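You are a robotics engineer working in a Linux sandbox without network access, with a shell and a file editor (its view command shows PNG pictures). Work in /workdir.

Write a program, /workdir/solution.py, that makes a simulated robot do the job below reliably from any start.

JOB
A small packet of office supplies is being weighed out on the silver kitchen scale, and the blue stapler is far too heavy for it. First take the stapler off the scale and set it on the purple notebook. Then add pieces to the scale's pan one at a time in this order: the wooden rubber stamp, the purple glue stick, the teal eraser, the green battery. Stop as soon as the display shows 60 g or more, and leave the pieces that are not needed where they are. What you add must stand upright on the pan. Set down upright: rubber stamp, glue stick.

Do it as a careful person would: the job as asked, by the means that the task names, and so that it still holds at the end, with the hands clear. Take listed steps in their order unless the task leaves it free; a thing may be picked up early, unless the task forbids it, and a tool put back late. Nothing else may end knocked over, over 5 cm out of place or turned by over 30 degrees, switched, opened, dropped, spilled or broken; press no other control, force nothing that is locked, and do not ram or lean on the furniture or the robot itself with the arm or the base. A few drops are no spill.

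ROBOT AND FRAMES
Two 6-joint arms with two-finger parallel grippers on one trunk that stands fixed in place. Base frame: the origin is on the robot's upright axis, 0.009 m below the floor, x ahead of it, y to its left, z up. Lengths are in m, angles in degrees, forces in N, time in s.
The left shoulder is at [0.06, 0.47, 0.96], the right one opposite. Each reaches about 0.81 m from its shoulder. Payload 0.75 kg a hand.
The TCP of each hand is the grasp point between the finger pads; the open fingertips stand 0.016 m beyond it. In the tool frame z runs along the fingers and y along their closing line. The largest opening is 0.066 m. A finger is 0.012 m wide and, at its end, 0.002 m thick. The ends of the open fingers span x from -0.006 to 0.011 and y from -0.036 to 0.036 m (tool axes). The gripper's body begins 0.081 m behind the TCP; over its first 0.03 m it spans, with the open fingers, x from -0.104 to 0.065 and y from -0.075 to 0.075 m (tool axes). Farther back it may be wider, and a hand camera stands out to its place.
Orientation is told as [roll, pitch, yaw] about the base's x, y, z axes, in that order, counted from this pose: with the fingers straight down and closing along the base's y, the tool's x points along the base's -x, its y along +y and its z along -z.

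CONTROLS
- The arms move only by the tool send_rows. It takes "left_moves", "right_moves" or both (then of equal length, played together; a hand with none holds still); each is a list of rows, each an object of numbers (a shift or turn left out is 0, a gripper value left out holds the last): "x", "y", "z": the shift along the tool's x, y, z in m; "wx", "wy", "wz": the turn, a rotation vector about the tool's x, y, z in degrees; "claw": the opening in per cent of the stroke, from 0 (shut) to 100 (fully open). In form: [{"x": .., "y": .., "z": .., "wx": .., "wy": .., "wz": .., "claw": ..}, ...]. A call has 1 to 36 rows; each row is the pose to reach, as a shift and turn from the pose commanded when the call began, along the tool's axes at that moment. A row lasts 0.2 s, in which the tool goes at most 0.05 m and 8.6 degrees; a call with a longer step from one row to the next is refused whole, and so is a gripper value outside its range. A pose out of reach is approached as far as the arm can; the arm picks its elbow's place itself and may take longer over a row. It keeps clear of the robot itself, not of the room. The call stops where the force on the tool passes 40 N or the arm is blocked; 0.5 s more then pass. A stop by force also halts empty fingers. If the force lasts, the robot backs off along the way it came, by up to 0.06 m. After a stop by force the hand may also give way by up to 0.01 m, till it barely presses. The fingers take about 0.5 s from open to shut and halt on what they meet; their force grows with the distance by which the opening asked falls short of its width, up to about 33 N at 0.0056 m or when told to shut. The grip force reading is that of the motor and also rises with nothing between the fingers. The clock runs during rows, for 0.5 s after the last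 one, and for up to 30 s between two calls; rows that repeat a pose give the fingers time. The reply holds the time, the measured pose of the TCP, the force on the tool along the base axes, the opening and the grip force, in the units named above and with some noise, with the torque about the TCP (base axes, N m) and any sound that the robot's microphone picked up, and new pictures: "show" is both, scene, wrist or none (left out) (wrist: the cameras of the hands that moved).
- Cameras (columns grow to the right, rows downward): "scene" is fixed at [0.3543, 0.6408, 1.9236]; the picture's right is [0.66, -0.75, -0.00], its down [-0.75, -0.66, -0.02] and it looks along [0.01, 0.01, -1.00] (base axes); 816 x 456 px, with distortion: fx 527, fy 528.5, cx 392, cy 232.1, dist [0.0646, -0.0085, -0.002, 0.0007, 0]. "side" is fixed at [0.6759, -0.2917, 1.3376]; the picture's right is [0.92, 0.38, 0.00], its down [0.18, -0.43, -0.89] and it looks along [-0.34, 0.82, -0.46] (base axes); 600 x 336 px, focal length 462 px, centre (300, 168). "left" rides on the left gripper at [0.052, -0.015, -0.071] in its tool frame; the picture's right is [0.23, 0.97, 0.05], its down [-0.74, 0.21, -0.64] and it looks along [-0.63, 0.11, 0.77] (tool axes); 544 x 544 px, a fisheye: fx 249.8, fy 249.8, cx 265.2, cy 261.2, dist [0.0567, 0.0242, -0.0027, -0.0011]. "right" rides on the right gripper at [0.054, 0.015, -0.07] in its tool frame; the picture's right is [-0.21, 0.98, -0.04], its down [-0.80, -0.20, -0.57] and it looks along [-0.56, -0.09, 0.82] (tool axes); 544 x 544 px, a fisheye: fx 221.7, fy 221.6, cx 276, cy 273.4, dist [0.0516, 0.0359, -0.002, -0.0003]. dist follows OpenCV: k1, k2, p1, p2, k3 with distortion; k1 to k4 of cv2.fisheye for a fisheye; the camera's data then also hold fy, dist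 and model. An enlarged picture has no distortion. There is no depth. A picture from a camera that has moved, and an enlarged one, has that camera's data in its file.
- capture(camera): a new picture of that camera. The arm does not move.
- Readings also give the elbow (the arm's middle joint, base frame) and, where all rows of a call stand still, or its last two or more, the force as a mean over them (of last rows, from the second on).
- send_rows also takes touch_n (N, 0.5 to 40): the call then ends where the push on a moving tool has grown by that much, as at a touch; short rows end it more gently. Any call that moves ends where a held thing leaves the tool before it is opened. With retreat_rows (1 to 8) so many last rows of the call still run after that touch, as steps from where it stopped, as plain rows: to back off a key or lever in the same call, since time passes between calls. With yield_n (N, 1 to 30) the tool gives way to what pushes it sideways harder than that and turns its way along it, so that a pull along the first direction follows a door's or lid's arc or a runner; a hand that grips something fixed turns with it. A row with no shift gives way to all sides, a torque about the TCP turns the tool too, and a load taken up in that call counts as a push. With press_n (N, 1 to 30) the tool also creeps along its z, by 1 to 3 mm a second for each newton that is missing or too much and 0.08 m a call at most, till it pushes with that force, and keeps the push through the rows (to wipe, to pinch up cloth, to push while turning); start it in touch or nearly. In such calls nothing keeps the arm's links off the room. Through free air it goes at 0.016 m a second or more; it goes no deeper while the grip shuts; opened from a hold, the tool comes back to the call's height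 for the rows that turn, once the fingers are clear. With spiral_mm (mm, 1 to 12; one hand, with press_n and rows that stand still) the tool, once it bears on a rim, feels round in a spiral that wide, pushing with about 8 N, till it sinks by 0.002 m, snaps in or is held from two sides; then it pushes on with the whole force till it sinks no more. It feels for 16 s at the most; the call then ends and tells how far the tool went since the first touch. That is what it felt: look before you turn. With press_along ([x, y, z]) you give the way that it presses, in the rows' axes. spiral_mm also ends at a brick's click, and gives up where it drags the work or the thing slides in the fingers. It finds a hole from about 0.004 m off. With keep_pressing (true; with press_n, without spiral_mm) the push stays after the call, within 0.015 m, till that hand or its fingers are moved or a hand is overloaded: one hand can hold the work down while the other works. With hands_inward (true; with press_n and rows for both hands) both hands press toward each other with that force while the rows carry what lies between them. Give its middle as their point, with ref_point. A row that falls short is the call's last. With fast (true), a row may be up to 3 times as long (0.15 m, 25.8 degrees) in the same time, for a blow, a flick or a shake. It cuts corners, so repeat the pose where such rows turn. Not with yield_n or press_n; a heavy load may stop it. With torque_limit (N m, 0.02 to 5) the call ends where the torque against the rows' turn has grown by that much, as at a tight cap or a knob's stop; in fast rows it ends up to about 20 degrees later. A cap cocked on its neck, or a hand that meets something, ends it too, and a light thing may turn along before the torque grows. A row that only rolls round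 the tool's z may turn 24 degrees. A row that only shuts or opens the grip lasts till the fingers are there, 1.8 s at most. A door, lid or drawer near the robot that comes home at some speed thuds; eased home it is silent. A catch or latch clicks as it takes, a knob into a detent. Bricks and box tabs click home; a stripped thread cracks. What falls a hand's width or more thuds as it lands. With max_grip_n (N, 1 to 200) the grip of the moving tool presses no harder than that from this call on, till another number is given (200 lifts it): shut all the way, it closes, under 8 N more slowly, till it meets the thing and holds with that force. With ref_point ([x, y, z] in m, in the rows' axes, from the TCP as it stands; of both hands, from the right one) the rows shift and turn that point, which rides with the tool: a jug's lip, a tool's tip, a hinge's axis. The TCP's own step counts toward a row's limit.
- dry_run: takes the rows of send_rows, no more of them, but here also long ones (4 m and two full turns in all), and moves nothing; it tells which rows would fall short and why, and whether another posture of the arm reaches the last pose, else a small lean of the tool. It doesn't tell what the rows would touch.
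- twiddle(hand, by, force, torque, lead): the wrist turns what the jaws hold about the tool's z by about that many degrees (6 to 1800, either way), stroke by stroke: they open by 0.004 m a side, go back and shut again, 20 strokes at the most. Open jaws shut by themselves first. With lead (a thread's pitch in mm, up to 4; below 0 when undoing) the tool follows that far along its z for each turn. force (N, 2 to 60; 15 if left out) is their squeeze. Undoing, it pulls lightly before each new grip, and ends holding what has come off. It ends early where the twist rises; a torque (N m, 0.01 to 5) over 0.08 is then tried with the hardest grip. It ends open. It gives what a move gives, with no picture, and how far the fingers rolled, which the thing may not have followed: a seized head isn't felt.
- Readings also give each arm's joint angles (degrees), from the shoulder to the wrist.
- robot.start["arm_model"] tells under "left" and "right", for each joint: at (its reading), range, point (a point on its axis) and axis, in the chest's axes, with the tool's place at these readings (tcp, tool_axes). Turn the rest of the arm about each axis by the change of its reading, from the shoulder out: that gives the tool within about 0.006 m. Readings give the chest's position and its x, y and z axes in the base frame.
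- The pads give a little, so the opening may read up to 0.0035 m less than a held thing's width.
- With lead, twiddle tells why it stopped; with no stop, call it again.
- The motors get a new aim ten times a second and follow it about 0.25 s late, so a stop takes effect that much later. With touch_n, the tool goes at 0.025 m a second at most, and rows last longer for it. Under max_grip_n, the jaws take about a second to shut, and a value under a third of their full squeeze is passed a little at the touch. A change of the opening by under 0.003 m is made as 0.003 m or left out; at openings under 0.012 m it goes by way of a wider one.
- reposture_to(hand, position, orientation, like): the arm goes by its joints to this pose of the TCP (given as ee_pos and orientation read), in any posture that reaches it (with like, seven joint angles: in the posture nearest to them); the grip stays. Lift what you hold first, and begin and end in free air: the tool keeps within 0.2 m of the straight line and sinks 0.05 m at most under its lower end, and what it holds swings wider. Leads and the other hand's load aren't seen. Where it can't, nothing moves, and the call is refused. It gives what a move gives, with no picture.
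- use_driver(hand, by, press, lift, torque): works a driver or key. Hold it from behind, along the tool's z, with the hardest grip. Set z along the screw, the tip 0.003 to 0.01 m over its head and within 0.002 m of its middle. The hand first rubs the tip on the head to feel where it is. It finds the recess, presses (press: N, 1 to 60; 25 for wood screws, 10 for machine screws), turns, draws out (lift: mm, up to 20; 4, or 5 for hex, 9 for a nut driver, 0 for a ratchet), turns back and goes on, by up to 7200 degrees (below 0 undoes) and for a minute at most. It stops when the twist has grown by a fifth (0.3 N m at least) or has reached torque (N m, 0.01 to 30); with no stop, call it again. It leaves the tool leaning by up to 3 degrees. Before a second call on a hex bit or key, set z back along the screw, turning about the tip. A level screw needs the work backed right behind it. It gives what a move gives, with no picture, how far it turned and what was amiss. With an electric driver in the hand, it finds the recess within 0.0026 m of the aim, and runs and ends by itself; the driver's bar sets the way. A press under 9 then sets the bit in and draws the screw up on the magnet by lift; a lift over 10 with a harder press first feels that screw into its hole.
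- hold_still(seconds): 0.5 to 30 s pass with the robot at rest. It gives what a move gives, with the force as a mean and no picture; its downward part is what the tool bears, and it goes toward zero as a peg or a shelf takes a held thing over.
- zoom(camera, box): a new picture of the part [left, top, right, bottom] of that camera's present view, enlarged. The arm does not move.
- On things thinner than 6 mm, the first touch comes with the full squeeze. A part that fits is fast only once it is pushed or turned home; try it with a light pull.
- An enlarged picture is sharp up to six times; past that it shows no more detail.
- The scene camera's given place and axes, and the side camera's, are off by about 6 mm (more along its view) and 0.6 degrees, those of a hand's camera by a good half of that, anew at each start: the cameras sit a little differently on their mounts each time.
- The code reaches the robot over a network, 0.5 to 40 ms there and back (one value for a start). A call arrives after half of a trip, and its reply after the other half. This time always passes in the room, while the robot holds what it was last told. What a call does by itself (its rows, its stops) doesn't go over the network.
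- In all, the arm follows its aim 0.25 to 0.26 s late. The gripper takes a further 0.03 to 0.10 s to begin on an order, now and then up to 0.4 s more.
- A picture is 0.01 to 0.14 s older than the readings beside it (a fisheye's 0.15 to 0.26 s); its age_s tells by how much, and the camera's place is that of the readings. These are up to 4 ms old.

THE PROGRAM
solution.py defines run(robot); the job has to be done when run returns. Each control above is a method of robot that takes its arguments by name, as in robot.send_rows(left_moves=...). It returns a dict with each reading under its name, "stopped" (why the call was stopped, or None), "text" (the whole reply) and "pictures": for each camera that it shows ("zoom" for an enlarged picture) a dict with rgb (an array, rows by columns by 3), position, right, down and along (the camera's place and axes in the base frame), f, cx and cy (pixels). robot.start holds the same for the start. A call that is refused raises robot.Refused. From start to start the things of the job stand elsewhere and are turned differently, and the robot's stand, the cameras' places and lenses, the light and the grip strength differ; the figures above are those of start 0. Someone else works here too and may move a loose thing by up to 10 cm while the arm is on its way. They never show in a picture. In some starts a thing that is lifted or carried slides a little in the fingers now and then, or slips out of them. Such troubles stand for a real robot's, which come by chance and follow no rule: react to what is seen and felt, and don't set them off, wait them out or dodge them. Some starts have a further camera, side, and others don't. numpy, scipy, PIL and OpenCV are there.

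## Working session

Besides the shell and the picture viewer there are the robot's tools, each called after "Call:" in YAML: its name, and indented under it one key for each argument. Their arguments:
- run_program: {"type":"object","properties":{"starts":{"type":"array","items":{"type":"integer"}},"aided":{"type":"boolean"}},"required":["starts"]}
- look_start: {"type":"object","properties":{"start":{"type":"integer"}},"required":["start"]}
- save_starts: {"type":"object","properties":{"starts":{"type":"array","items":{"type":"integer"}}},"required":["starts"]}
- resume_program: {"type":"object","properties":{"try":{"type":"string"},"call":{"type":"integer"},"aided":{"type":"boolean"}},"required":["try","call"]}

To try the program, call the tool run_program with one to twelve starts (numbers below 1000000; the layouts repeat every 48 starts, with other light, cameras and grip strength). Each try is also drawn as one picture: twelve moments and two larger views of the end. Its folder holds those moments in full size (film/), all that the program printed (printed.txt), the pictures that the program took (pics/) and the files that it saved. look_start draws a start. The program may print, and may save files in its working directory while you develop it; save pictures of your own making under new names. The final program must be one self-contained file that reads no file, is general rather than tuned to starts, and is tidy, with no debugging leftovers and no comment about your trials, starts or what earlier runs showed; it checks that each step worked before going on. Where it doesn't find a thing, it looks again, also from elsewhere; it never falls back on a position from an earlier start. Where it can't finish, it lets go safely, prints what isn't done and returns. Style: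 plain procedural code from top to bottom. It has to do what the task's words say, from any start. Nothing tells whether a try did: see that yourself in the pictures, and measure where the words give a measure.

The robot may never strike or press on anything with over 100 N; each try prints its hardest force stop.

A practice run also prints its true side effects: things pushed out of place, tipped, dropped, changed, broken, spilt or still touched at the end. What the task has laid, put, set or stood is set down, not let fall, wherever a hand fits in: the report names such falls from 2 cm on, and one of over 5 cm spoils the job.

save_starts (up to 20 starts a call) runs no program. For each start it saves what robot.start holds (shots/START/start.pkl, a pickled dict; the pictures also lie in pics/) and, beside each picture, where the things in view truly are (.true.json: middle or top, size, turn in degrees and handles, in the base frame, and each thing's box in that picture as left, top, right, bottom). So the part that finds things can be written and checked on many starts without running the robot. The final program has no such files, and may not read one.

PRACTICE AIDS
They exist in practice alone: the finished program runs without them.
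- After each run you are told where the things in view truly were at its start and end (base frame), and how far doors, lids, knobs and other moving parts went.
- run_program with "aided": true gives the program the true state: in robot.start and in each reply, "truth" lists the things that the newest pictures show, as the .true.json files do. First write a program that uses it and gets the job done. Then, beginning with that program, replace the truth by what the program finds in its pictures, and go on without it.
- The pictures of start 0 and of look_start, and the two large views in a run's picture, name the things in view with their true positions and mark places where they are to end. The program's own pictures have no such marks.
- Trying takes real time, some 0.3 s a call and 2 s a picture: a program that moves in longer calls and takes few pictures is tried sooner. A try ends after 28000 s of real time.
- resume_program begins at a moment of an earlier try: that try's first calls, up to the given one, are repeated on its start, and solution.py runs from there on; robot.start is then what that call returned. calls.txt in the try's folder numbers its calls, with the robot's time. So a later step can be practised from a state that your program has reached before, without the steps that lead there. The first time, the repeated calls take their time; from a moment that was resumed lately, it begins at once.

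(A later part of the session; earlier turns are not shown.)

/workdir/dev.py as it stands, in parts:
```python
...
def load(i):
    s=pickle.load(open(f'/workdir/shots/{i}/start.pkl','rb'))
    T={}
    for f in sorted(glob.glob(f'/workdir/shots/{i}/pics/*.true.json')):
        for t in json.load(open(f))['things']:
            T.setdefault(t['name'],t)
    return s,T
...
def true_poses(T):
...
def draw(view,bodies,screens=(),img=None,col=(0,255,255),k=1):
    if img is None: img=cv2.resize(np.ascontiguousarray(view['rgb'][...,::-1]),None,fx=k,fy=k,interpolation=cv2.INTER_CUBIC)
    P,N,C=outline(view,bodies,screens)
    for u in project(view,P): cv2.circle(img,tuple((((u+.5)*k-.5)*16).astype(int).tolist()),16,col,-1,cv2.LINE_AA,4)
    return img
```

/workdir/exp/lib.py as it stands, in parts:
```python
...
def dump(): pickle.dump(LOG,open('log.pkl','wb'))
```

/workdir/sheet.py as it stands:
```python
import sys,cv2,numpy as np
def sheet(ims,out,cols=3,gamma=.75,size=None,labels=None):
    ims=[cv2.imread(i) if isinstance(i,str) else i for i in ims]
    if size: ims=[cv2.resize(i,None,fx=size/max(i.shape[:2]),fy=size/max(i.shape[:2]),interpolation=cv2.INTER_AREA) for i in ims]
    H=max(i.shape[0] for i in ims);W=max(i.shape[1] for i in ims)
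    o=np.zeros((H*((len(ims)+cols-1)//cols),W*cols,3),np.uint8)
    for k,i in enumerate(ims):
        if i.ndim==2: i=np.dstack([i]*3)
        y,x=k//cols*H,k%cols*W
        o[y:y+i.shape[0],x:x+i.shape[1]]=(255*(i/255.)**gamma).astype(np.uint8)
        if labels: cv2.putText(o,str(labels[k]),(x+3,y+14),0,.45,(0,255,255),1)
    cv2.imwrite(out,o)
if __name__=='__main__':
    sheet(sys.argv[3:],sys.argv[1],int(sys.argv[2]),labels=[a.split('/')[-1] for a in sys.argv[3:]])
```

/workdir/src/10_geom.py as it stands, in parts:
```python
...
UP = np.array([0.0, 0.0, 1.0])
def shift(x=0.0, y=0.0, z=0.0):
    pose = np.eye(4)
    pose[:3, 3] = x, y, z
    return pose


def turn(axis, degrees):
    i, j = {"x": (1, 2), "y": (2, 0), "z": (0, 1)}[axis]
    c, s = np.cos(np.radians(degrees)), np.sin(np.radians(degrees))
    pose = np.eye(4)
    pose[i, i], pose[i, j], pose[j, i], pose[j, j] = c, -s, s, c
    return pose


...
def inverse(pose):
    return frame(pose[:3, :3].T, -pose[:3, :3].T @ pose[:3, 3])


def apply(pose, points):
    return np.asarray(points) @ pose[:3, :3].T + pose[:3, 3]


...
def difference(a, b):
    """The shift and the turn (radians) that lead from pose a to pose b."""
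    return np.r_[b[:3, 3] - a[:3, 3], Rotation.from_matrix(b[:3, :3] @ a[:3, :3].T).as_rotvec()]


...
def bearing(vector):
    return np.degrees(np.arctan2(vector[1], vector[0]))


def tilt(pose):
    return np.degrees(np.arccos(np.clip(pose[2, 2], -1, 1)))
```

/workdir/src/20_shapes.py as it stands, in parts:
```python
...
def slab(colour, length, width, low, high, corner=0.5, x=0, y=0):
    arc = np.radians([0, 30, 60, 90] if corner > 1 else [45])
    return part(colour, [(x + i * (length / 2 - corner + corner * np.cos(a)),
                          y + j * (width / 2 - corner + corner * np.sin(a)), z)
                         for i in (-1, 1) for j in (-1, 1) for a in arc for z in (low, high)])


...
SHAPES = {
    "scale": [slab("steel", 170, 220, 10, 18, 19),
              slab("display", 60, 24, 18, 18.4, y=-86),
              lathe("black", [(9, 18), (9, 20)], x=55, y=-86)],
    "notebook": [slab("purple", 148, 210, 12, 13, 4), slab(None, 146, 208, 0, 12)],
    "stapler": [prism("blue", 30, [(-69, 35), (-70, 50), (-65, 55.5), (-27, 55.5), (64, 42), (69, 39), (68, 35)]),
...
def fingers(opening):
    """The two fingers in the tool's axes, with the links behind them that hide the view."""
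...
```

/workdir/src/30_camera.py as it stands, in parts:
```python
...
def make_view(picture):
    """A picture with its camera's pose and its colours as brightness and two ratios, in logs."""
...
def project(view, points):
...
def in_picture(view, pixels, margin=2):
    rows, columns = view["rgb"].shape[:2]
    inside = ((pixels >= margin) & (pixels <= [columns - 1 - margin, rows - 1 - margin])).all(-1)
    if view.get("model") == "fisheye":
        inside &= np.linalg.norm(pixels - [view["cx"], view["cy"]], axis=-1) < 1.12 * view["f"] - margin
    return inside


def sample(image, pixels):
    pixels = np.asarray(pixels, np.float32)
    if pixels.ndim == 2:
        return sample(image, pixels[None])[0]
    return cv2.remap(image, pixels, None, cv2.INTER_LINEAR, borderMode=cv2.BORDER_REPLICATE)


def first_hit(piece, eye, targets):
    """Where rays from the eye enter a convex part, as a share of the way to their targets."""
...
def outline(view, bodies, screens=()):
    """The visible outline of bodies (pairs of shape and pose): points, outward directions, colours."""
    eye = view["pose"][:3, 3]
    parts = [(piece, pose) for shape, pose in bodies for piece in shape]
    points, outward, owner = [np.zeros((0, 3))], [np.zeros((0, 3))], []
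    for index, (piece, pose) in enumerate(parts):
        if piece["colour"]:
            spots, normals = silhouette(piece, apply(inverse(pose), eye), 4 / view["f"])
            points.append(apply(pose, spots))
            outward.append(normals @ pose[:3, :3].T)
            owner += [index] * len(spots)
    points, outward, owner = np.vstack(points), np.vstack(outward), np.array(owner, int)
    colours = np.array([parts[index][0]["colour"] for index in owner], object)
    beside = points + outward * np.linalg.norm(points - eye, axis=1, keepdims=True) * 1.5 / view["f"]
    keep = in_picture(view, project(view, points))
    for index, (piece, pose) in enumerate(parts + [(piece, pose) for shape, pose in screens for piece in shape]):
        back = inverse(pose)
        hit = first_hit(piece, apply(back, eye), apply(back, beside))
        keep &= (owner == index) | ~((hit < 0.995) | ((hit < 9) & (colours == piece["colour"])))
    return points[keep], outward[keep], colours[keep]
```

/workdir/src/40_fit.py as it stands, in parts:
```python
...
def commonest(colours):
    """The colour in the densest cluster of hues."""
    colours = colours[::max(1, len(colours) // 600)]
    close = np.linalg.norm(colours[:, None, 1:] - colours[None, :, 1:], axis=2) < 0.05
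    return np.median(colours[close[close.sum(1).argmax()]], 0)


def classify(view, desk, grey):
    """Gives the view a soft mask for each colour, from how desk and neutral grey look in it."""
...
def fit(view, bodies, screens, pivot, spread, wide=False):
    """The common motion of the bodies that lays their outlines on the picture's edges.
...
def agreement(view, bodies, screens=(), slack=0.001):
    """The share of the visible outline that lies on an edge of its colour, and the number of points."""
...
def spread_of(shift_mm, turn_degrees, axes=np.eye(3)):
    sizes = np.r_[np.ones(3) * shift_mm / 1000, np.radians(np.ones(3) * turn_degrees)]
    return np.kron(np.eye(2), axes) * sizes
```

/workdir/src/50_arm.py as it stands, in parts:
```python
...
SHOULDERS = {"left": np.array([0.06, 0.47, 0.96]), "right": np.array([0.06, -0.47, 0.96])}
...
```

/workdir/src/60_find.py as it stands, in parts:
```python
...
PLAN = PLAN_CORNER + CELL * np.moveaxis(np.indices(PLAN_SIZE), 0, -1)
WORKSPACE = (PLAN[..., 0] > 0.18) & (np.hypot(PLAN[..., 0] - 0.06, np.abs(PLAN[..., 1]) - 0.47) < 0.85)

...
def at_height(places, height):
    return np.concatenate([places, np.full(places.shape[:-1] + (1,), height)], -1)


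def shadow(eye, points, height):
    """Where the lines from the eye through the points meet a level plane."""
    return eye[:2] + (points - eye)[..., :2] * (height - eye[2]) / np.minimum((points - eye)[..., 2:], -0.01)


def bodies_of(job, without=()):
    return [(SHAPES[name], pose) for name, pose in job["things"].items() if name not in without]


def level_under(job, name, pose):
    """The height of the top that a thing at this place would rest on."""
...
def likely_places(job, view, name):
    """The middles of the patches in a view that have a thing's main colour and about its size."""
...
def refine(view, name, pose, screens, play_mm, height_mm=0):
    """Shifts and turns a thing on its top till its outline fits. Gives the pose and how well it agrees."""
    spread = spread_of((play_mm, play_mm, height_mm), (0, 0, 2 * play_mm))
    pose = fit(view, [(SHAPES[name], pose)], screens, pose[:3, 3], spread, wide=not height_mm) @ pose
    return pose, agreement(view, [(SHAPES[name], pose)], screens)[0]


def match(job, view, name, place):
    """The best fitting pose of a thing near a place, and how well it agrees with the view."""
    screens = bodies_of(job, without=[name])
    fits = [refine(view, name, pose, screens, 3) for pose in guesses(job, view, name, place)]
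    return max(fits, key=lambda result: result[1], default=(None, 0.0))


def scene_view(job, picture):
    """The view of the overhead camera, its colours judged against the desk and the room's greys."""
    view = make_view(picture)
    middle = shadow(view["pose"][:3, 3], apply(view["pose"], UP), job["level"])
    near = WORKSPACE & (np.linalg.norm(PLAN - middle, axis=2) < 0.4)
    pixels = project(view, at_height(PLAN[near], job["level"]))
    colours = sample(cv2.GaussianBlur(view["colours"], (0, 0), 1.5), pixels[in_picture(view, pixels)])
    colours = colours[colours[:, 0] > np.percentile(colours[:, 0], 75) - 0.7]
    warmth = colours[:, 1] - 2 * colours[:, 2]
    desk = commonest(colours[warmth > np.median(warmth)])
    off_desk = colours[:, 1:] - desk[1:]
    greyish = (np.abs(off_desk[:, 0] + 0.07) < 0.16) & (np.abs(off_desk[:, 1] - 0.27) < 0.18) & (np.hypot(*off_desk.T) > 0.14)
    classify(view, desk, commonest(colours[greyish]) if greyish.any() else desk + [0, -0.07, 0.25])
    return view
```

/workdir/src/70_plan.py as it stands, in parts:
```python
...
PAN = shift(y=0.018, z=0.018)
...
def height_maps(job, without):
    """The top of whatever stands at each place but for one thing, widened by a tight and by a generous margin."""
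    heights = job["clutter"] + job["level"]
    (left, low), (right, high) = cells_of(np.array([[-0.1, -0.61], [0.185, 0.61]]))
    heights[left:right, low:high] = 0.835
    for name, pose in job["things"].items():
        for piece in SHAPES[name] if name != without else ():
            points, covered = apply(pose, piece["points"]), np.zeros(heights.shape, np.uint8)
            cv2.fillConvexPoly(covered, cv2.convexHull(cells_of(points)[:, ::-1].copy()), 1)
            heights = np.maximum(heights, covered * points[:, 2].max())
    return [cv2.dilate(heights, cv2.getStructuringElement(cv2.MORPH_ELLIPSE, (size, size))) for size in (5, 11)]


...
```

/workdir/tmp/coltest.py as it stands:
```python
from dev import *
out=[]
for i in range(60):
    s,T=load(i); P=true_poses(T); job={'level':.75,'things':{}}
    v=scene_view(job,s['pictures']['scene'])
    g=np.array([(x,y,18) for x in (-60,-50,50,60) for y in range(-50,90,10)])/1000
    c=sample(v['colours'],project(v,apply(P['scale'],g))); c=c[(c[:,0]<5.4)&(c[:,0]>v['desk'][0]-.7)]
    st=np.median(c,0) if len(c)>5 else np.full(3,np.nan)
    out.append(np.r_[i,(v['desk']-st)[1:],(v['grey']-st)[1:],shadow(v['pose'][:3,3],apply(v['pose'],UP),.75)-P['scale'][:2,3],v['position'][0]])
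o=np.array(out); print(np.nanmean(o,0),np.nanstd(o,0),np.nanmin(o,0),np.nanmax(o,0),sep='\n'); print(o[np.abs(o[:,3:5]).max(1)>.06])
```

```bash
cd /workdir && python - <<'E'
p='src/60_find.py'; s=open(p).read()
s=s.replace('axis=2) < 0.4)','axis=2) < 0.45)')
a=s.index('    off_desk = colours[:, 1:] - desk[1:]'); b=s.index('    return view\n',a)
s=s[:a]+'''    red, blue = (colours - desk)[:, 1:].T
    greyish = np.vstack([colours[(np.abs(red + 0.09) < 0.14) & (np.abs(blue - 0.33) < 0.23)], desk + [0, -0.07, 0.28]])
    classify(view, desk, commonest(greyish[greyish[:, 2] >= np.percentile(greyish[:, 2], 92) - 0.14]))
'''+s[b:]
open(p,'w').write(s)
E
python tmp/coltest.py
cat > tmp/findtest.py <<'E'
from dev import *
import time,sys
ims=[];lab=[]
for s in (0,1,2,3,4,5,6,7,8,9,12,16):
    L=pickle.load(open(f'runs/007_start{s}/log.pkl','rb')); D={t:r for t,n,k,r in L if n in('capture','zoom')}
    P=true_poses({t['name']:t for t in D['scene 0']['truth']}|load(s)[1])
    job={'level':.75,'things':{}}; v=scene_view(job,D['scene 0']['pictures']['scene']); out=[]; t0=time.time()
    for n in SHAPES:
        best=(None,0,-1,v)
        for j,pl in enumerate(likely_places(job,v,n)):
            z=v; tag='zoom %s 0'%{'stapler':'scale'}.get(n,n)
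            if tag in D and np.linalg.norm(pl[:2]-P[n][:2,3])<.06: z=make_view(D[tag]['pictures']['zoom']); classify(z,v['desk'],v['grey'])
            p,sc=match(job,z,n,pl)
            if n=='scale' and p is not None: p,sc=refine(z,n,p,[],10,20)
            if sc>best[1]: best=(p,sc,j,z)
            if sc>.7: break
        p,sc,j,z=best
        if p is None: out.append(n+' none'); continue
        job['things'][n]=p
        if n=='scale': job['level']=p[2,3]; M=P['scale']@inverse(p)
        d=difference(P[n],M@p) if n in P and n!='battery' else np.zeros(6)
        out.append('%s %.2f #%d %s %.0f'%(n[:5],sc,j,(d[:2]*1000).round().astype(int),np.degrees(d[5]) if n not in('glue stick',) else tilt(p)))
    print(s,'dz %.0f'%(1000*(job['level']-P['scale'][2,3])),' | '.join(out),'%.0fs'%(time.time()-t0))
    ims.append(draw(v,bodies_of(job)))
sheet(ims[:6],'tmp/a.png',2)
E
python tmp/findtest.py
```

```text
[29.5    0.076 -0.294  0.012  0.047 -0.189  0.04   0.349]
[17.318  0.04   0.095  0.046  0.115  0.045  0.054  0.226]
[ 0.    -0.004 -0.49  -0.055 -0.106 -0.265 -0.127 -0.037]
[59.     0.177 -0.152  0.126  0.363 -0.076  0.141  0.768]
[[ 1.     0.078 -0.244  0.114  0.238 -0.202  0.129  0.103]
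 [ 4.     0.124 -0.195  0.026 -0.061 -0.189 -0.059  0.58 ]
 [ 5.     0.094 -0.244  0.123  0.288 -0.168  0.059  0.122]
 [ 9.     0.025 -0.26   0.011 -0.088 -0.265 -0.018  0.436]
 [13.     0.074 -0.3    0.052 -0.106 -0.19  -0.06   0.768]
 [16.     0.054 -0.281  0.012 -0.064 -0.228 -0.127  0.495]
 [18.     0.085 -0.208  0.082  0.283 -0.109  0.056  0.074]
 [21.     0.048 -0.241 -0.055  0.104 -0.097  0.037  0.081]
 [26.     0.115 -0.156 -0.048  0.08  -0.205  0.092  0.322]
 [28.     0.123 -0.162  0.119  0.363 -0.213  0.036  0.41 ]
 [32.     0.177 -0.254  0.12   0.282 -0.17   0.076  0.126]
 [40.    -0.004 -0.463  0.005 -0.078 -0.238 -0.037  0.65 ]
 [46.     0.065 -0.176  0.1    0.358 -0.146  0.019  0.11 ]
 [50.     0.141 -0.251  0.126  0.284 -0.123  0.105  0.071]
 [51.     0.072 -0.163 -0.027  0.074 -0.223  0.068  0.403]
 [53.     0.105 -0.234  0.118  0.308 -0.127  0.043  0.019]
 [56.     0.124 -0.209 -0.034  0.075 -0.219  0.052  0.247]
 [58.     0.102 -0.204  0.111  0.343 -0.187  0.093  0.178]]
0 dz -7 scale 0.95 #0 [0 0] 0 | noteb 0.50 #0 [-2  2] 0 | stapl 0.98 #0 [0 1] -180 | stamp 0.76 #0 [-3  1] -180 | glue  0.55 #0 [ 2 -2] 0 | erase 1.00 #0 [-1  1] 1 | batte 1.00 #0 [0 0] 0 1s
1 dz -6 scale 0.78 #1 [0 0] 0 | noteb 0.73 #0 [ 0 -2] 180 | stapl 0.96 #0 [ 2 -1] -0 | stamp 0.71 #0 [-1  1] -174 | glue  0.48 #0 [452 375] 90 | erase 0.94 #0 [-12  16] 175 | batte 1.00 #0 [0 0] 0 2s
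2 dz -10 scale 0.95 #0 [0 0] -0 | noteb 0.59 #0 [-2  3] -0 | stapl 0.91 #0 [ 0 -1] -0 | stamp 0.73 #0 [-3  1] 177 | glue  0.43 #0 [-1 -2] 0 | erase 1.00 #0 [-2  1] 1 | batte 0.95 #0 [0 0] 0 1s
3 dz -12 scale 0.84 #0 [0 0] -0 | noteb 0.79 #0 [-3  0] 0 | stapl 0.92 #0 [0 1] 0 | stamp 0.61 #0 [-1 -2] 5 | glue  0.40 #0 [502 310] 90 | erase 0.69 #0 [2 0] -4 | batte 0.67 #0 [0 0] 0 3s
4 dz -16 scale 0.89 #0 [0 0] 0 | noteb 0.50 #0 [1 4] 0 | stapl 0.80 #1 [1 0] -0 | stamp 0.78 #0 [-3  1] -0 | glue  0.40 #0 [-3 -4] 0 | erase 1.00 #0 [-1 -1] 2 | batte 1.00 #0 [0 0] 0 2s
5 dz -35 scale 0.47 #0 [0 0] 0 | notebook none | stapler none | stamp 0.65 #0 [ 365 -219] 92 | glue  0.48 #0 [580 115] 0 | erase 0.23 #1 [388 291] 47 | batte 0.69 #2 [0 0] 0 2s
6 dz -3 scale 0.98 #0 [0 0] 0 | noteb 0.52 #0 [ 2 -2] -180 | stapl 0.95 #0 [1 1] 0 | stamp 0.84 #0 [-1  4] 176 | glue  0.51 #0 [-2 -1] 0 | erase 0.94 #0 [ 2 21] -178 | batte 0.78 #0 [0 0] 0 2s
7 dz -12 scale 0.95 #1 [0 0] 0 | noteb 0.52 #0 [2 3] 179 | stapl 1.00 #0 [2 0] -0 | stamp 0.86 #0 [-2  1] 0 | glue  0.49 #0 [-2 -2] 0 | erase 1.00 #0 [ 3 19] -179 | batte 1.00 #0 [0 0] 0 2s
8 dz -14 scale 0.96 #0 [0 0] 0 | noteb 0.66 #0 [1 3] -1 | stapl 1.00 #0 [2 1] -0 | stamp 0.86 #0 [-1  2] -0 | glue  0.67 #2 [622 354] 90 | erase 0.88 #0 [-2  0] 8 | batte 0.79 #0 [0 0] 0 2s
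9 dz -14 scale 0.52 #0 [0 0] 0 | noteb 0.52 #0 [-2  0] -0 | stapl 0.92 #0 [ 1 -1] 0 | stamp 0.78 #0 [-2 -1] -0 | glue  0.46 #0 [-1 -3] 0 | erase 1.00 #0 [-1 -2] 2 | batte 0.94 #0 [0 0] 0 2s
12 dz -9 scale 0.94 #0 [0 0] 0 | noteb 0.50 #0 [-1  4] 0 | stapl 0.97 #0 [0 0] 0 | stamp 0.84 #0 [-3  0] 1 | glue  0.44 #0 [-1 -4] 0 | erase 1.00 #0 [-2 -3] 1 | batte 1.00 #0 [0 0] 0 1s
16 dz -28 scale 0.83 #0 [0 0] 0 | noteb 0.51 #0 [-1  4] -0 | stapl 0.97 #0 [ 0 -1] -0 | stamp 0.84 #0 [-3 -2] 2 | glue  0.38 #0 [-1 -5] 0 | erase 0.81 #0 [-2 -1] 0 | batte 1.00 #0 [0 0] 0 1s
```

```bash
cd /workdir && python - <<'E'
p='src/60_find.py'; s=open(p).read()
a=s.index('def scene_view')
s=s[:a]+'''def colours_at(view, points):
    pixels = project(view, points)
    return sample(cv2.GaussianBlur(view["colours"], (0, 0), 1.5), pixels)[in_picture(view, pixels)]


def scene_view(job, picture):
    """The view of the overhead camera, its colours judged against the desk and the robot's own grey."""
    view = make_view(picture)
    middle = shadow(view["pose"][:3, 3], apply(view["pose"], UP), job["level"])
    ahead = colours_at(view, at_height(PLAN[WORKSPACE & (np.linalg.norm(PLAN - middle, axis=2) < 0.45)], job["level"]))
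    ahead = ahead[ahead[:, 0] > np.percentile(ahead[:, 0], 75) - 0.7]
    warmth = ahead[:, 1] - 2 * ahead[:, 2]
    desk = commonest(ahead[warmth > np.median(warmth)])
    trunk = colours_at(view, at_height(PLAN[TRUNK], TRUNK_TOP))
    classify(view, desk, commonest(trunk) if len(trunk) > 100 else desk + [0, -0.07, 0.28])
    return view


'''
s=s.replace('WORKSPACE = ','TRUNK, TRUNK_TOP = (PLAN[..., 0] < 0.185) & (np.abs(PLAN[..., 1]) < 0.605), 0.835\nWORKSPACE = ')
open(p,'w').write(s)
p='src/70_plan.py'; s=open(p).read()
a=s.index('    heights = job["clutter"]'); b=s.index('    for name, pose in job["things"].items():',a)
s=s[:a]+'    heights = np.where(TRUNK, TRUNK_TOP, job["clutter"] + job["level"])\n'+s[b:]
open(p,'w').write(s)
s=open('tmp/findtest.py').read()
s=s.replace("        d=difference","        if s in(0,1,9) and n in('scale','notebook','glue stick','stamp'): ims.append(draw(z,[(SHAPES[n],p)])[:,180:636])\n        d=difference").replace("    ims.append(draw(v,bodies_of(job)))\n","").replace("sheet(ims[:6],'tmp/a.png',2)","sheet(ims,'tmp/a.png',4,size=400)")
open('tmp/findtest.py','w').write(s)
E
python tmp/coltest.py; python tmp/findtest.py | cut -c1-150 | head -6
```

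```text
[29.5    0.076 -0.294  0.011 -0.01  -0.189  0.04   0.349]
[17.318  0.04   0.095  0.02   0.032  0.045  0.054  0.226]
[ 0.    -0.004 -0.49  -0.024 -0.12  -0.265 -0.127 -0.037]
[59.     0.177 -0.152  0.089  0.035 -0.076  0.141  0.768]
[[23.     0.12  -0.418  0.089 -0.057 -0.174  0.081  0.043]
 [33.     0.061 -0.45   0.031 -0.087 -0.233  0.072  0.312]
 [34.     0.077 -0.484  0.043 -0.12  -0.176  0.141  0.197]
 [43.     0.094 -0.383  0.067 -0.062 -0.2    0.099  0.214]
 [54.     0.128 -0.479  0.028 -0.065 -0.236  0.056  0.443]]
0 dz -6 scale 0.95 #0 [0 0] 0 | noteb 0.50 #0 [-2  2] 0 | stapl 0.98 #0 [0 1] -180 | stamp 0.78 #0 [-3  1] 0 | glue  0.55 #0 [ 2 -2] 0 | erase 1.00 #0
1 dz -6 scale 0.80 #1 [0 0] -0 | noteb 0.73 #0 [ 0 -2] 180 | stapl 0.96 #0 [ 2 -1] -0 | stamp 0.71 #0 [-1  1] -174 | glue  0.47 #1 [ 0 -3] 0 | erase 0
2 dz -10 scale 0.95 #0 [0 0] -0 | noteb 0.59 #0 [-2  3] -0 | stapl 0.95 #0 [ 0 -1] -0 | stamp 0.73 #0 [-3  1] 177 | glue  0.43 #0 [-1 -2] 0 | erase 1.
3 dz -12 scale 0.89 #0 [0 0] -0 | noteb 0.79 #0 [-3  0] 0 | stapl 0.92 #0 [0 1] 0 | stamp 0.61 #0 [-1 -2] 5 | glue  0.48 #1 [501 310] 90 | erase 0.94 
4 dz -16 scale 0.97 #0 [0 0] -0 | noteb 0.50 #0 [1 5] 0 | stapl 0.85 #0 [2 0] -0 | stamp 0.78 #0 [-3  1] -0 | glue  0.40 #0 [-3 -5] 0 | erase 1.00 #0 
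5 dz 1 scale 0.87 #0 [0 0] 0 | noteb 1.00 #0 [-3 -1] 0 | stapl 0.89 #0 [3 1] 0 | stamp 0.83 #0 [-1  1] -0 | glue  0.62 #1 [536 368] 90 | erase 1.00 #0
```

View /workdir/tmp/a.png

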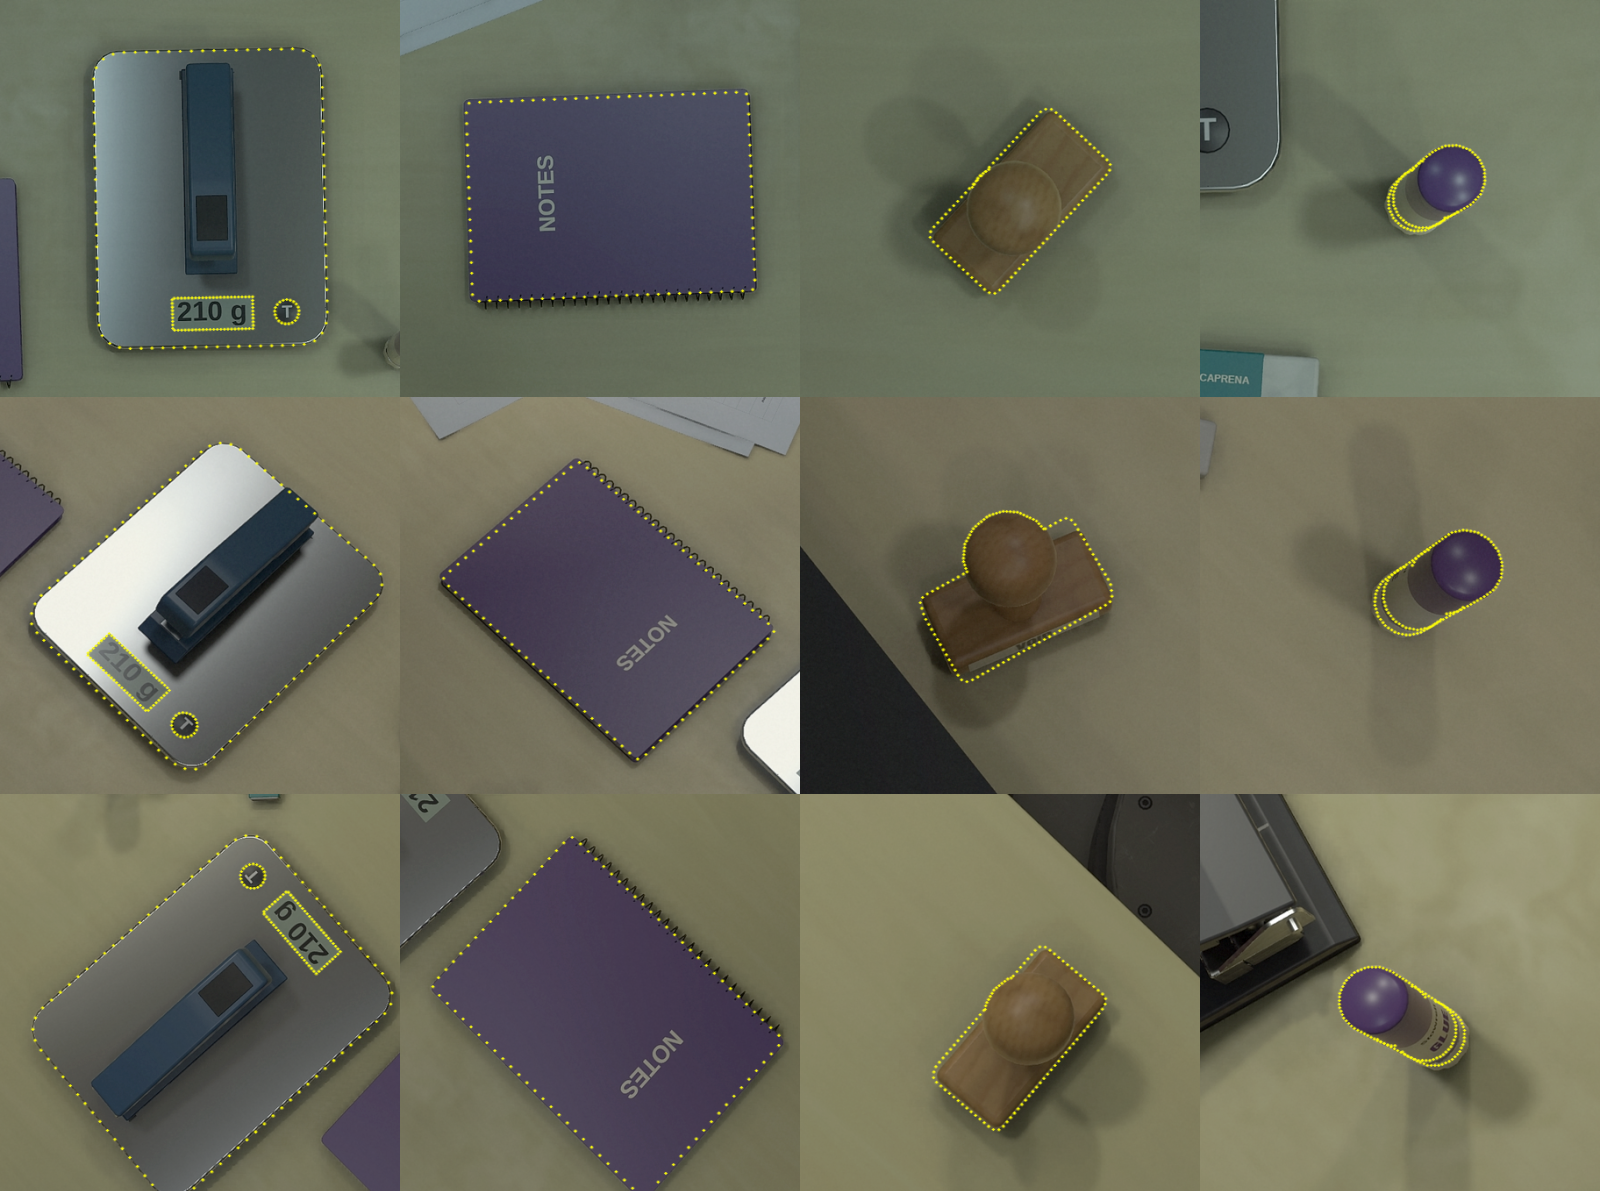

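```bash
cd /workdir && ls src && python - <<'E'
p='src/20_shapes.py'; s=open(p).read()
s=s.replace('slab("steel", 170, 220, 10, 18, 19),','slab("steel", 168, 218, 17, 18, 18),').replace('x=55, y=-86)],','x=55, y=-86),\n              slab(None, 168, 218, 0, 17, 18)],')
open(p,'w').write(s)
p='src/30_camera.py'; s=open(p).read()
a=s.index('    colours = np.array([parts[index]')
s=s[:a]+'''    parts += [(piece, pose) for shape, pose in screens for piece in shape]
    colours = np.array([piece["colour"] for piece, _ in parts], object)
    keep = in_picture(view, project(view, points))
    points, outward, owner = points[keep], outward[keep], owner[keep]
    aside = outward * np.linalg.norm(points - eye, axis=1, keepdims=True) * 1.5 / view["f"]
    probes = np.vstack([points - aside, points + aside])
    hits = np.array([first_hit(piece, apply(inverse(pose), eye), apply(inverse(pose), probes)) for piece, pose in parts])
    inside, outside = np.split(hits, 2, axis=1)
    keep = (colours[inside.argmin(0)] == colours[owner]) & (outside.min(0) > 0.99)
    keep &= np.isinf(outside.min(0)) | (colours[outside.argmin(0)] != colours[owner])
    return points[keep], outward[keep], colours[owner[keep]]


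'''
open(p,'w').write(s)
E
python tmp/findtest.py
```

```text
10_geom.py
20_shapes.py
30_camera.py
40_fit.py
50_arm.py
60_find.py
70_plan.py
0 dz 3 scale 0.99 #0 [0 0] -0 | noteb 0.99 #0 [0 1] -0 | stapl 0.99 #0 [0 0] 0 | stamp 0.77 #0 [-1  2] -180 | glue  0.55 #0 [ 1 -1] 0 | erase 1.00 #0 [-1  2] 1 | batte 1.00 #0 [0 0] 0 1s
1 dz -3 scale 0.90 #1 [0 0] -0 | noteb 0.78 #0 [-1 -2] 0 | stapl 0.97 #0 [1 0] 0 | stamp 0.68 #0 [-1  0] -173 | glue  0.58 #0 [504 230] 90 | erase 0.94 #0 [-12  16] 175 | batte 1.00 #0 [0 0] 0 2s
2 dz -3 scale 0.94 #0 [0 0] 0 | noteb 0.74 #0 [0 1] 180 | stapl 0.83 #0 [ 0 -1] -0 | stamp 0.71 #0 [-1  0] -6 | glue  0.42 #0 [ 0 -1] 0 | erase 1.00 #0 [-1  1] 1 | batte 1.00 #0 [0 0] 0 1s
3 dz -5 scale 0.97 #0 [0 0] -0 | noteb 0.99 #0 [-2  0] 0 | stapl 0.98 #0 [0 0] 0 | stamp 0.60 #0 [ 1 -3] -175 | glue  0.61 #1 [498 309] 90 | erase 0.94 #0 [11 17] 176 | batte 0.75 #0 [0 0] 0 2s
4 dz -7 scale 1.00 #0 [0 0] 0 | noteb 0.99 #0 [-1  1] 1 | stapl 0.91 #0 [0 0] -0 | stamp 0.76 #0 [-2 -1] -180 | glue  0.39 #0 [-1 -3] 0 | erase 1.00 #0 [ 0 -2] 3 | batte 1.00 #0 [0 0] 0 1s
5 dz 8 scale 0.97 #0 [0 0] 0 | noteb 0.99 #0 [-3 -2] 0 | stapl 0.97 #0 [1 1] 0 | stamp 0.74 #0 [0 0] 179 | glue  0.69 #1 [532 368] 90 | erase 1.00 #0 [1 1] -2 | batte 1.00 #0 [0 0] 0 2s
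6 dz 3 scale 0.95 #0 [0 0] -0 | noteb 0.54 #0 [ 1 -2] -180 | stapl 0.89 #0 [1 1] 0 | stamp 0.82 #0 [0 2] 176 | glue  0.51 #0 [-1  0] 0 | erase 1.00 #0 [-1  1] 1 | batte 0.83 #0 [0 0] 0 1s
7 dz -4 scale 0.97 #1 [0 0] 0 | noteb 0.80 #0 [ 1 -2] -1 | stapl 0.96 #0 [1 0] -0 | stamp 0.86 #0 [-1  0] 0 | glue  0.45 #0 [ 0 -1] 0 | erase 1.00 #0 [-1  0] -5 | batte 1.00 #0 [0 0] 0 2s
8 dz -3 scale 0.97 #0 [0 0] 0 | noteb 0.87 #0 [ 0 -1] 180 | stapl 0.95 #0 [0 1] -0 | stamp 0.84 #0 [0 2] 180 | glue  0.44 #0 [-10  -3] 0 | erase 0.94 #0 [-1  0] -6 | batte 1.00 #0 [0 0] 0 2s
9 dz -6 scale 0.95 #0 [0 0] 0 | noteb 1.00 #0 [0 0] -0 | stapl 0.92 #0 [ 0 -1] 0 | stamp 0.75 #0 [1 0] 180 | glue  0.43 #0 [  2 -10] 0 | erase 1.00 #0 [ 0 -1] 1 | batte 0.94 #0 [0 0] 0 1s
12 dz 3 scale 0.95 #0 [0 0] -0 | noteb 0.88 #0 [-1  1] -180 | stapl 0.90 #0 [0 0] 0 | stamp 0.83 #0 [-2  0] -179 | glue  0.42 #0 [-1 -2] 0 | erase 1.00 #0 [ 0 -2] 2 | batte 1.00 #0 [0 0] 0 1s
16 dz -21 scale 0.96 #0 [0 0] 0 | noteb 0.76 #0 [0 2] -0 | stapl 0.93 #0 [ 0 -1] 0 | stamp 0.85 #0 [-2  0] 2 | glue  0.37 #0 [ -36 -120] 90 | erase 1.00 #0 [-20   8] 172 | batte 0.88 #0 [0 0] 0 1s
```

```bash
cd /workdir && cat > src/80_look.py <<'E'
# ---------------------------------------------------------------- looking with a hand


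def true_pose(arm):
    """Where the tool is among the things: its reading, put right by what its camera last saw."""
    return arm["offset"] @ arm["pose"] @ arm["twist"]


def as_read(arm, pose):
    return inverse(arm["offset"]) @ pose @ inverse(arm["twist"])


def hand_bodies(arm):
    """The fingers, then what they hold."""
    held = [(SHAPES[arm["holds"]], true_pose(arm) @ arm["held"])] if arm["holds"] else []
    return [(fingers(arm["opening"]), true_pose(arm))] + held


def plain_colour(view, points, screens):
    """The commonest colour of those points that are in plain view, or None."""
    eye = view["pose"][:3, 3]
    for shape, pose in screens:
        for piece in shape:
            points = points[first_hit(piece, apply(inverse(pose), eye), apply(inverse(pose), points)) > 0.97]
    colours = colours_at(view, points) if len(points) else np.zeros((0, 3))
    colours = colours[(colours[:, 0] > 3.6) & (colours[:, 0] < 5.45)]
    return commonest(colours) if len(colours) > 60 else None


def hand_view(job, hand):
    """A picture of the hand's camera. The first one also settles how the camera sits, from the fingers in it."""
    arm = job[hand]
    view = make_view(job["robot"].capture(camera=hand)["pictures"][hand])
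    tool, screens = true_pose(arm), hand_bodies(arm)
    view["pose"] = tool @ arm.get("mount", inverse(arm["pose"]) @ view["pose"])
    bare = PLAN[job["bare"] & (np.linalg.norm(PLAN - tool[:2, 3], axis=2) < 0.25)]
    plate = apply(job["things"]["scale"] @ PAN, np.mgrid[-0.06:0.06:20j, -0.06:0.06:20j, 0:1].reshape(3, -1).T)
    for name, points in (("desk", at_height(bare, job["level"])), ("grey", plate)):
        colour = plain_colour(view, points, screens + bodies_of(job, without=[arm["holds"]]))
        if colour is not None:
            arm[name] = colour
    desk = arm.get("desk", job["scene"]["desk"])
    classify(view, desk, arm.get("grey", desk + job["scene"]["grey"] - job["scene"]["desk"]))
    if "mount" not in arm:
        view["pose"] = inverse(fit(view, screens, [], view["pose"][:3, 3], spread_of(3, 0.3), wide=True)) @ view["pose"]
        arm["mount"] = inverse(tool) @ view["pose"]
    return view


def look(job, hand, play_mm, play_degrees):
    """Takes a picture with the hand and learns from the things in it where the hand truly is."""
    arm = job[hand]
    view = hand_view(job, hand)
    tool, bodies = true_pose(arm), bodies_of(job, without=[arm["holds"]])
    back = inverse(fit(view, bodies, hand_bodies(arm), tool[:3, 3], spread_of(play_mm, play_degrees), wide=True))
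    tool, view["pose"] = back @ tool, back @ view["pose"]
    arm["offset"] = shift(*(tool[:3, 3] - arm["pose"][:3, 3]))
    arm["twist"] = inverse(arm["offset"] @ arm["pose"]) @ tool
    return view


def refit_held(job, hand, view, play_mm, play_degrees):
    """Finds the held thing in the fingers. Gives how well its outline agrees with the picture."""
    arm = job[hand]
    tool, (hand_body, (shape, pose)) = true_pose(arm), hand_bodies(arm)
    pose = fit(view, [(shape, pose)], [hand_body], tool[:3, 3], spread_of(play_mm, play_degrees, tool[:3, :3]), wide=True) @ pose
    arm["held"] = inverse(tool) @ pose
    return agreement(view, [(shape, pose)], [hand_body])[0]


E
cat > tmp/looktest.py <<'E'
from dev import *
import sys,time
class Fake:
    def capture(s,camera): return s.r
ims=[];lab=[];KEEP=[]
show=sys.argv[2].split(',') if len(sys.argv)>2 else []
for s in eval(sys.argv[1]):
    L=pickle.load(open(f'runs/007_start{s}/log.pkl','rb')); D={t:r for t,n,k,r in L if n in('capture','zoom')}
    P=true_poses({t['name']:t for t in D['scene 0']['truth']}|load(s)[1]); P.pop('battery',0); P.pop('eraser',0)
    job={'level':P['scale'][2,3],'things':P,'robot':Fake()}; v=job['scene']=scene_view(job,D['scene 0']['pictures']['scene'])
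    job['bare']=(sample(v['masks']['desk'],project(v,at_height(PLAN,job['level'])))>.5)&WORKSPACE
    for h in SHOULDERS: job[h]={'offset':np.eye(4),'twist':np.eye(4),'holds':None}
    for t,n,k,r in L:
        if n!='capture' or 'hand' not in r: continue
        h=r['hand']; arm=job[h]; arm.update(pose=r['pose'],opening=r['opening']); job['robot'].r=r; stage,name=t.split(' ',1)
        if stage in('low','left'): continue
        if stage=='gripped':
            if r['opening']<.005: break
            arm['holds']=name; arm['held']=inverse(true_pose(arm))@P[name]
        if stage=='open': P[name]=true_pose(arm|{'pose':last})@arm['held']; arm['holds']=None; P[name]=shift(*P[name][:2,3],level_under(job,name,P[name]))@turn('z',bearing(P[name][:,0]))
        if arm['holds'] and r['opening']<.005: break
        last=r['pose']
        v=look(job,h,*{'over':(8,3.5),'carried':(4,2)}.get(stage,(2,1))); ex=''
        if arm['holds']:
            old=arm['held']; a=refit_held(job,h,v,*(((3,3,3),(4,3,4)) if stage=='gripped' else ((5,.5,5),(1.5,4,1.5))))
            Q=true_pose(arm)@arm['held']; d=difference(old,arm['held']); ex='held %.2f d%s %s tilt %.1f gap %.1f'%(a,(d[:3]*1000).round(),np.degrees(d[3:]).round(),tilt(Q),1000*(Q[2,3]-level_under(job,name,Q)))
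        elif stage!='x':
            Q,a=refine(v,name,P[name],hand_bodies(arm),2); ex='thing %.2f %s'%(a,((Q-P[name])[:2,3]*1000).round())
            if a>.45 and stage in('hover','at'): KEEP.append((name,r['pictures'][h],v['pose'],v['desk'],v['grey'],Q,r['opening'],true_pose(arm)))
        A=agreement(v,bodies_of(job,[arm['holds']]),hand_bodies(arm))
        if len(sys.argv)>3: print(s,t[:13],'%.2f/%d'%A,(arm['offset'][:3,3]*1000).round(),np.degrees(difference(np.eye(4),arm['twist'])[3:]).round(1),ex)
        if stage in show or t in show: ims.append(draw(v,hand_bodies(arm),img=draw(v,bodies_of(job,[arm['holds']]),hand_bodies(arm)),col=(0,255,0))); lab.append(f'{s} {t} %.2f'%A[0])
if ims: sheet(ims[:12],'tmp/a.png',4,size=420,labels=lab)
pickle.dump(KEEP,open('tmp/keep.pkl','wb'))
E
time python tmp/looktest.py '(7,2)' hover,carried v
```

```text
7 over stapler 0.90/226 [-1. -1.  3.] [-0.2 -1.4 -8.3] thing 0.91 [ 0. -0.]
7 hover stapler 0.97/214 [-1. -1.  3.] [-0.4 -1.5 -8.2] thing 0.93 [0. 0.]
7 at stapler 0.88/195 [-1. -1.  3.] [-0.2 -1.5 -7.9] thing 0.82 [0. 0.]
7 gripped stapl 0.97/71 [-1. -2.  3.] [-0.6 -1.5 -8.1] held 0.95 d[-0.  0.  0.] [-1.  1. -0.] tilt 1.5 gap -0.2
7 lifted staple 1.00/74 [-1. -2.  3.] [-0.7 -1.6 -8.2] held 0.97 d[-0.  0. -0.] [-0. -0. -0.] tilt 1.5 gap 30.9
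7 carried stapl 0.90/20 [ 0. -2.  4.] [ 0.1 -1.4 -9.1] held 0.95 d[-0. -0.  0.] [ 0. -0.  0.] tilt 0.8 gap 36.8
7 down stapler 0.89/18 [ 1. -2.  3.] [ 0.4 -1.4 -9. ] held 0.95 d[ 0. -0. -0.] [ 0.  0. -0.] tilt 0.3 gap 1.0
7 open stapler 0.86/145 [ 1. -1.  2.] [ 0.6 -1.2 -9.1] thing 0.84 [0. 0.]
7 over stamp 0.84/276 [-1. -0.  2.] [-1.1 -1.4 -8.4] thing 0.64 [0. 0.]
7 hover stamp 0.85/257 [-1.  0.  2.] [-1.1 -1.4 -8.3] thing 0.73 [ 0. -0.]
7 at stamp 0.84/255 [-0.  1.  1.] [-1.  -1.2 -8.3] thing 0.73 [-0.  0.]
7 gripped stamp 0.96/54 [-0.  1.  1.] [-1.2 -1.3 -8.4] held 0.74 d[-5.  5.  2.] [-3. -4.  1.] tilt 4.8 gap -1.3
7 lifted stamp 0.98/41 [-0.  0.  1.] [-1.  -1.2 -8.3] held 0.77 d[-0.  0. -0.] [-0. -0.  0.] tilt 4.2 gap 44.2
7 carried stamp 0.85/124 [ 0. -2.  2.] [-0.2 -1.2 -8.3] held 0.74 d[ 0.  0. -0.] [-0. -0.  0.] tilt 3.8 gap 28.1
7 down stamp 0.99/70 [ 0. -2.  3.] [-0.3 -1.2 -8.4] held 0.74 d[ 0.  0. -0.] [-0.  0.  0.] tilt 4.3 gap 0.4
7 open stamp 0.70/204 [ 0. -1.  3.] [ 0.  -1.2 -8.4] thing 0.70 [-3. -5.]
7 over glue sti 0.84/200 [-3. -2. -1.] [-0.6 -1.7 -8.1] thing 0.85 [0. 0.]
7 hover glue st 0.79/175 [-2. -2. -0.] [-0.7 -1.7 -8. ] thing 0.88 [0. 0.]
7 at glue stick 0.73/187 [-2. -2.  0.] [-0.6 -1.4 -8. ] thing 0.92 [0. 0.]
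7 gripped glue  0.46/80 [-1. -1.  1.] [-0.5 -1.4 -8.1] held 0.85 d[-0. -1.  0.] [-0.  0. -1.] tilt 0.3 gap 0.0
7 lifted glue s 0.69/109 [-2. -1.  0.] [-0.5 -1.5 -8.1] held 0.82 d[-0. -1. -0.] [ 0. -0. -0.] tilt 1.1 gap 50.4
7 carried glue  0.81/215 [-1. -2.  2.] [-0.6 -1.5 -8.2] held 0.79 d[-0. -0.  0.] [ 0.  0. -0.] tilt 0.7 gap 29.8
7 down glue sti 0.93/187 [-1. -1.  2.] [-0.5 -1.7 -8.1] held 0.88 d[ 1.  0. -0.] [ 0.  1. -0.] tilt 0.3 gap 0.9
7 open glue sti 0.82/317 [-1. -1.  1.] [-0.8 -1.6 -8.1] thing 0.74 [-0.  0.]
2 over stapler 0.96/133 [ 2.  8. -5.] [-2.4  0.4 -1.1] thing 1.00 [ 1. -0.]
2 hover stapler 0.99/132 [ 5.  9. -2.] [-2.3  0.6 -1.3] thing 1.00 [-0. -0.]
2 at stapler 0.63/136 [ 6.  9. -2.] [-2.5  0.6 -1.3] thing 0.55 [ 0. -0.]
2 gripped stapl 0.95/22 [ 6.  9. -2.] [-2.5  0.6 -1.4] held 0.66 d[2. 6. 2.] [1. 1. 2.] tilt 1.7 gap -3.0
2 lifted staple 0.97/36 [ 6.  9. -3.] [-2.4  0.7 -1.5] held 0.54 d[2. 0. 2.] [-0.  3.  0.] tilt 4.7 gap 20.3
2 carried stapl 0.96/25 [6. 9. 3.] [-1.8 -0.4 -0.9] held 0.64 d[-1.  0. -0.] [ 0. -2. -0.] tilt 2.0 gap 34.9
2 down stapler 0.87/15 [6. 9. 4.] [-1.7 -0.6 -0.9] held 0.75 d[-3.  1. -6.] [-1. -0.  1.] tilt 1.8 gap 0.8
2 open stapler 0.62/141 [6. 9. 2.] [-0.7 -1.2 -1. ] thing 0.61 [-0.  0.]
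2 over stamp 0.77/167 [2. 4. 3.] [ 2.4 -0.2 -1.3] thing 0.64 [ 0. -0.]
2 hover stamp 0.74/179 [1. 4. 2.] [ 2.2 -0.6 -1.6] thing 0.72 [ 0. -0.]
2 at stamp 0.73/194 [1. 5. 3.] [ 1.8 -0.6 -1.7] thing 0.76 [0. 0.]
2 gripped stamp 0.88/57 [2. 4. 3.] [ 2.  -0.8 -1.5] held 0.67 d[-6. -7.  3.] [ 5. -4. -1.] tilt 6.5 gap -0.3
2 lifted stamp 0.82/87 [2. 5. 2.] [ 2.1 -1.1 -1.5] held 0.74 d[-3.  1.  3.] [-0. -3.  1.] tilt 8.5 gap 45.3
2 carried stamp 0.79/134 [ 1.  6. -3.] [ 1.1  1.5 -1.4] held 0.72 d[ 0. -0.  0.] [ 0. -0.  0.] tilt 5.9 gap 23.3
2 down stamp 0.87/119 [ 1.  5. -3.] [ 1.   1.6 -1.4] held 0.68 d[0. 0. 0.] [-0. -0.  0.] tilt 5.9 gap -0.7
2 open stamp 0.64/257 [-0.  4. -4.] [ 0.7  1.6 -1.3] thing 0.45 [1. 0.]
2 over glue sti 0.69/197 [-1. -6. -3.] [-1.1  0.5  5. ] thing 0.54 [0. 0.]
2 hover glue st 0.73/181 [ 1. -5. -2.] [-0.8  0.9  6.5] thing 0.82 [-0.  0.]
2 at glue stick 0.65/184 [ 0. -6. -2.] [-0.4  1.   7. ] thing 0.75 [0. 0.]
2 gripped glue  0.00/0 [ 0. -6. -2.] [-0.4  1.   7. ] held 0.55 d[-7. -3.  2.] [-1. -5.  1.] tilt 5.3 gap 0.0
2 lifted glue s 0.36/11 [ 0. -6. -2.] [-0.5  1.1  6.9] held 0.73 d[-1. -0. -3.] [ 0. -2.  0.] tilt 6.8 gap 51.3
2 carried glue  0.88/175 [ 1. -6. -2.] [-0.8  0.7  5. ] held 0.39 d[-1.  0.  3.] [-0.  1. -0.] tilt 6.9 gap 30.3
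2 down glue sti 0.90/159 [ 1. -6. -1.] [-0.8  0.8  5.1] held 0.74 d[ 8.  1. -2.] [-1.  7.  0.] tilt 2.7 gap -0.4
2 open glue sti 0.65/313 [ 1. -6. -1.] [-0.9  0.9  5.2] thing 0.60 [-0.  0.]
real	0m6.728s
user	0m6.788s
sys	0m0.148s
```

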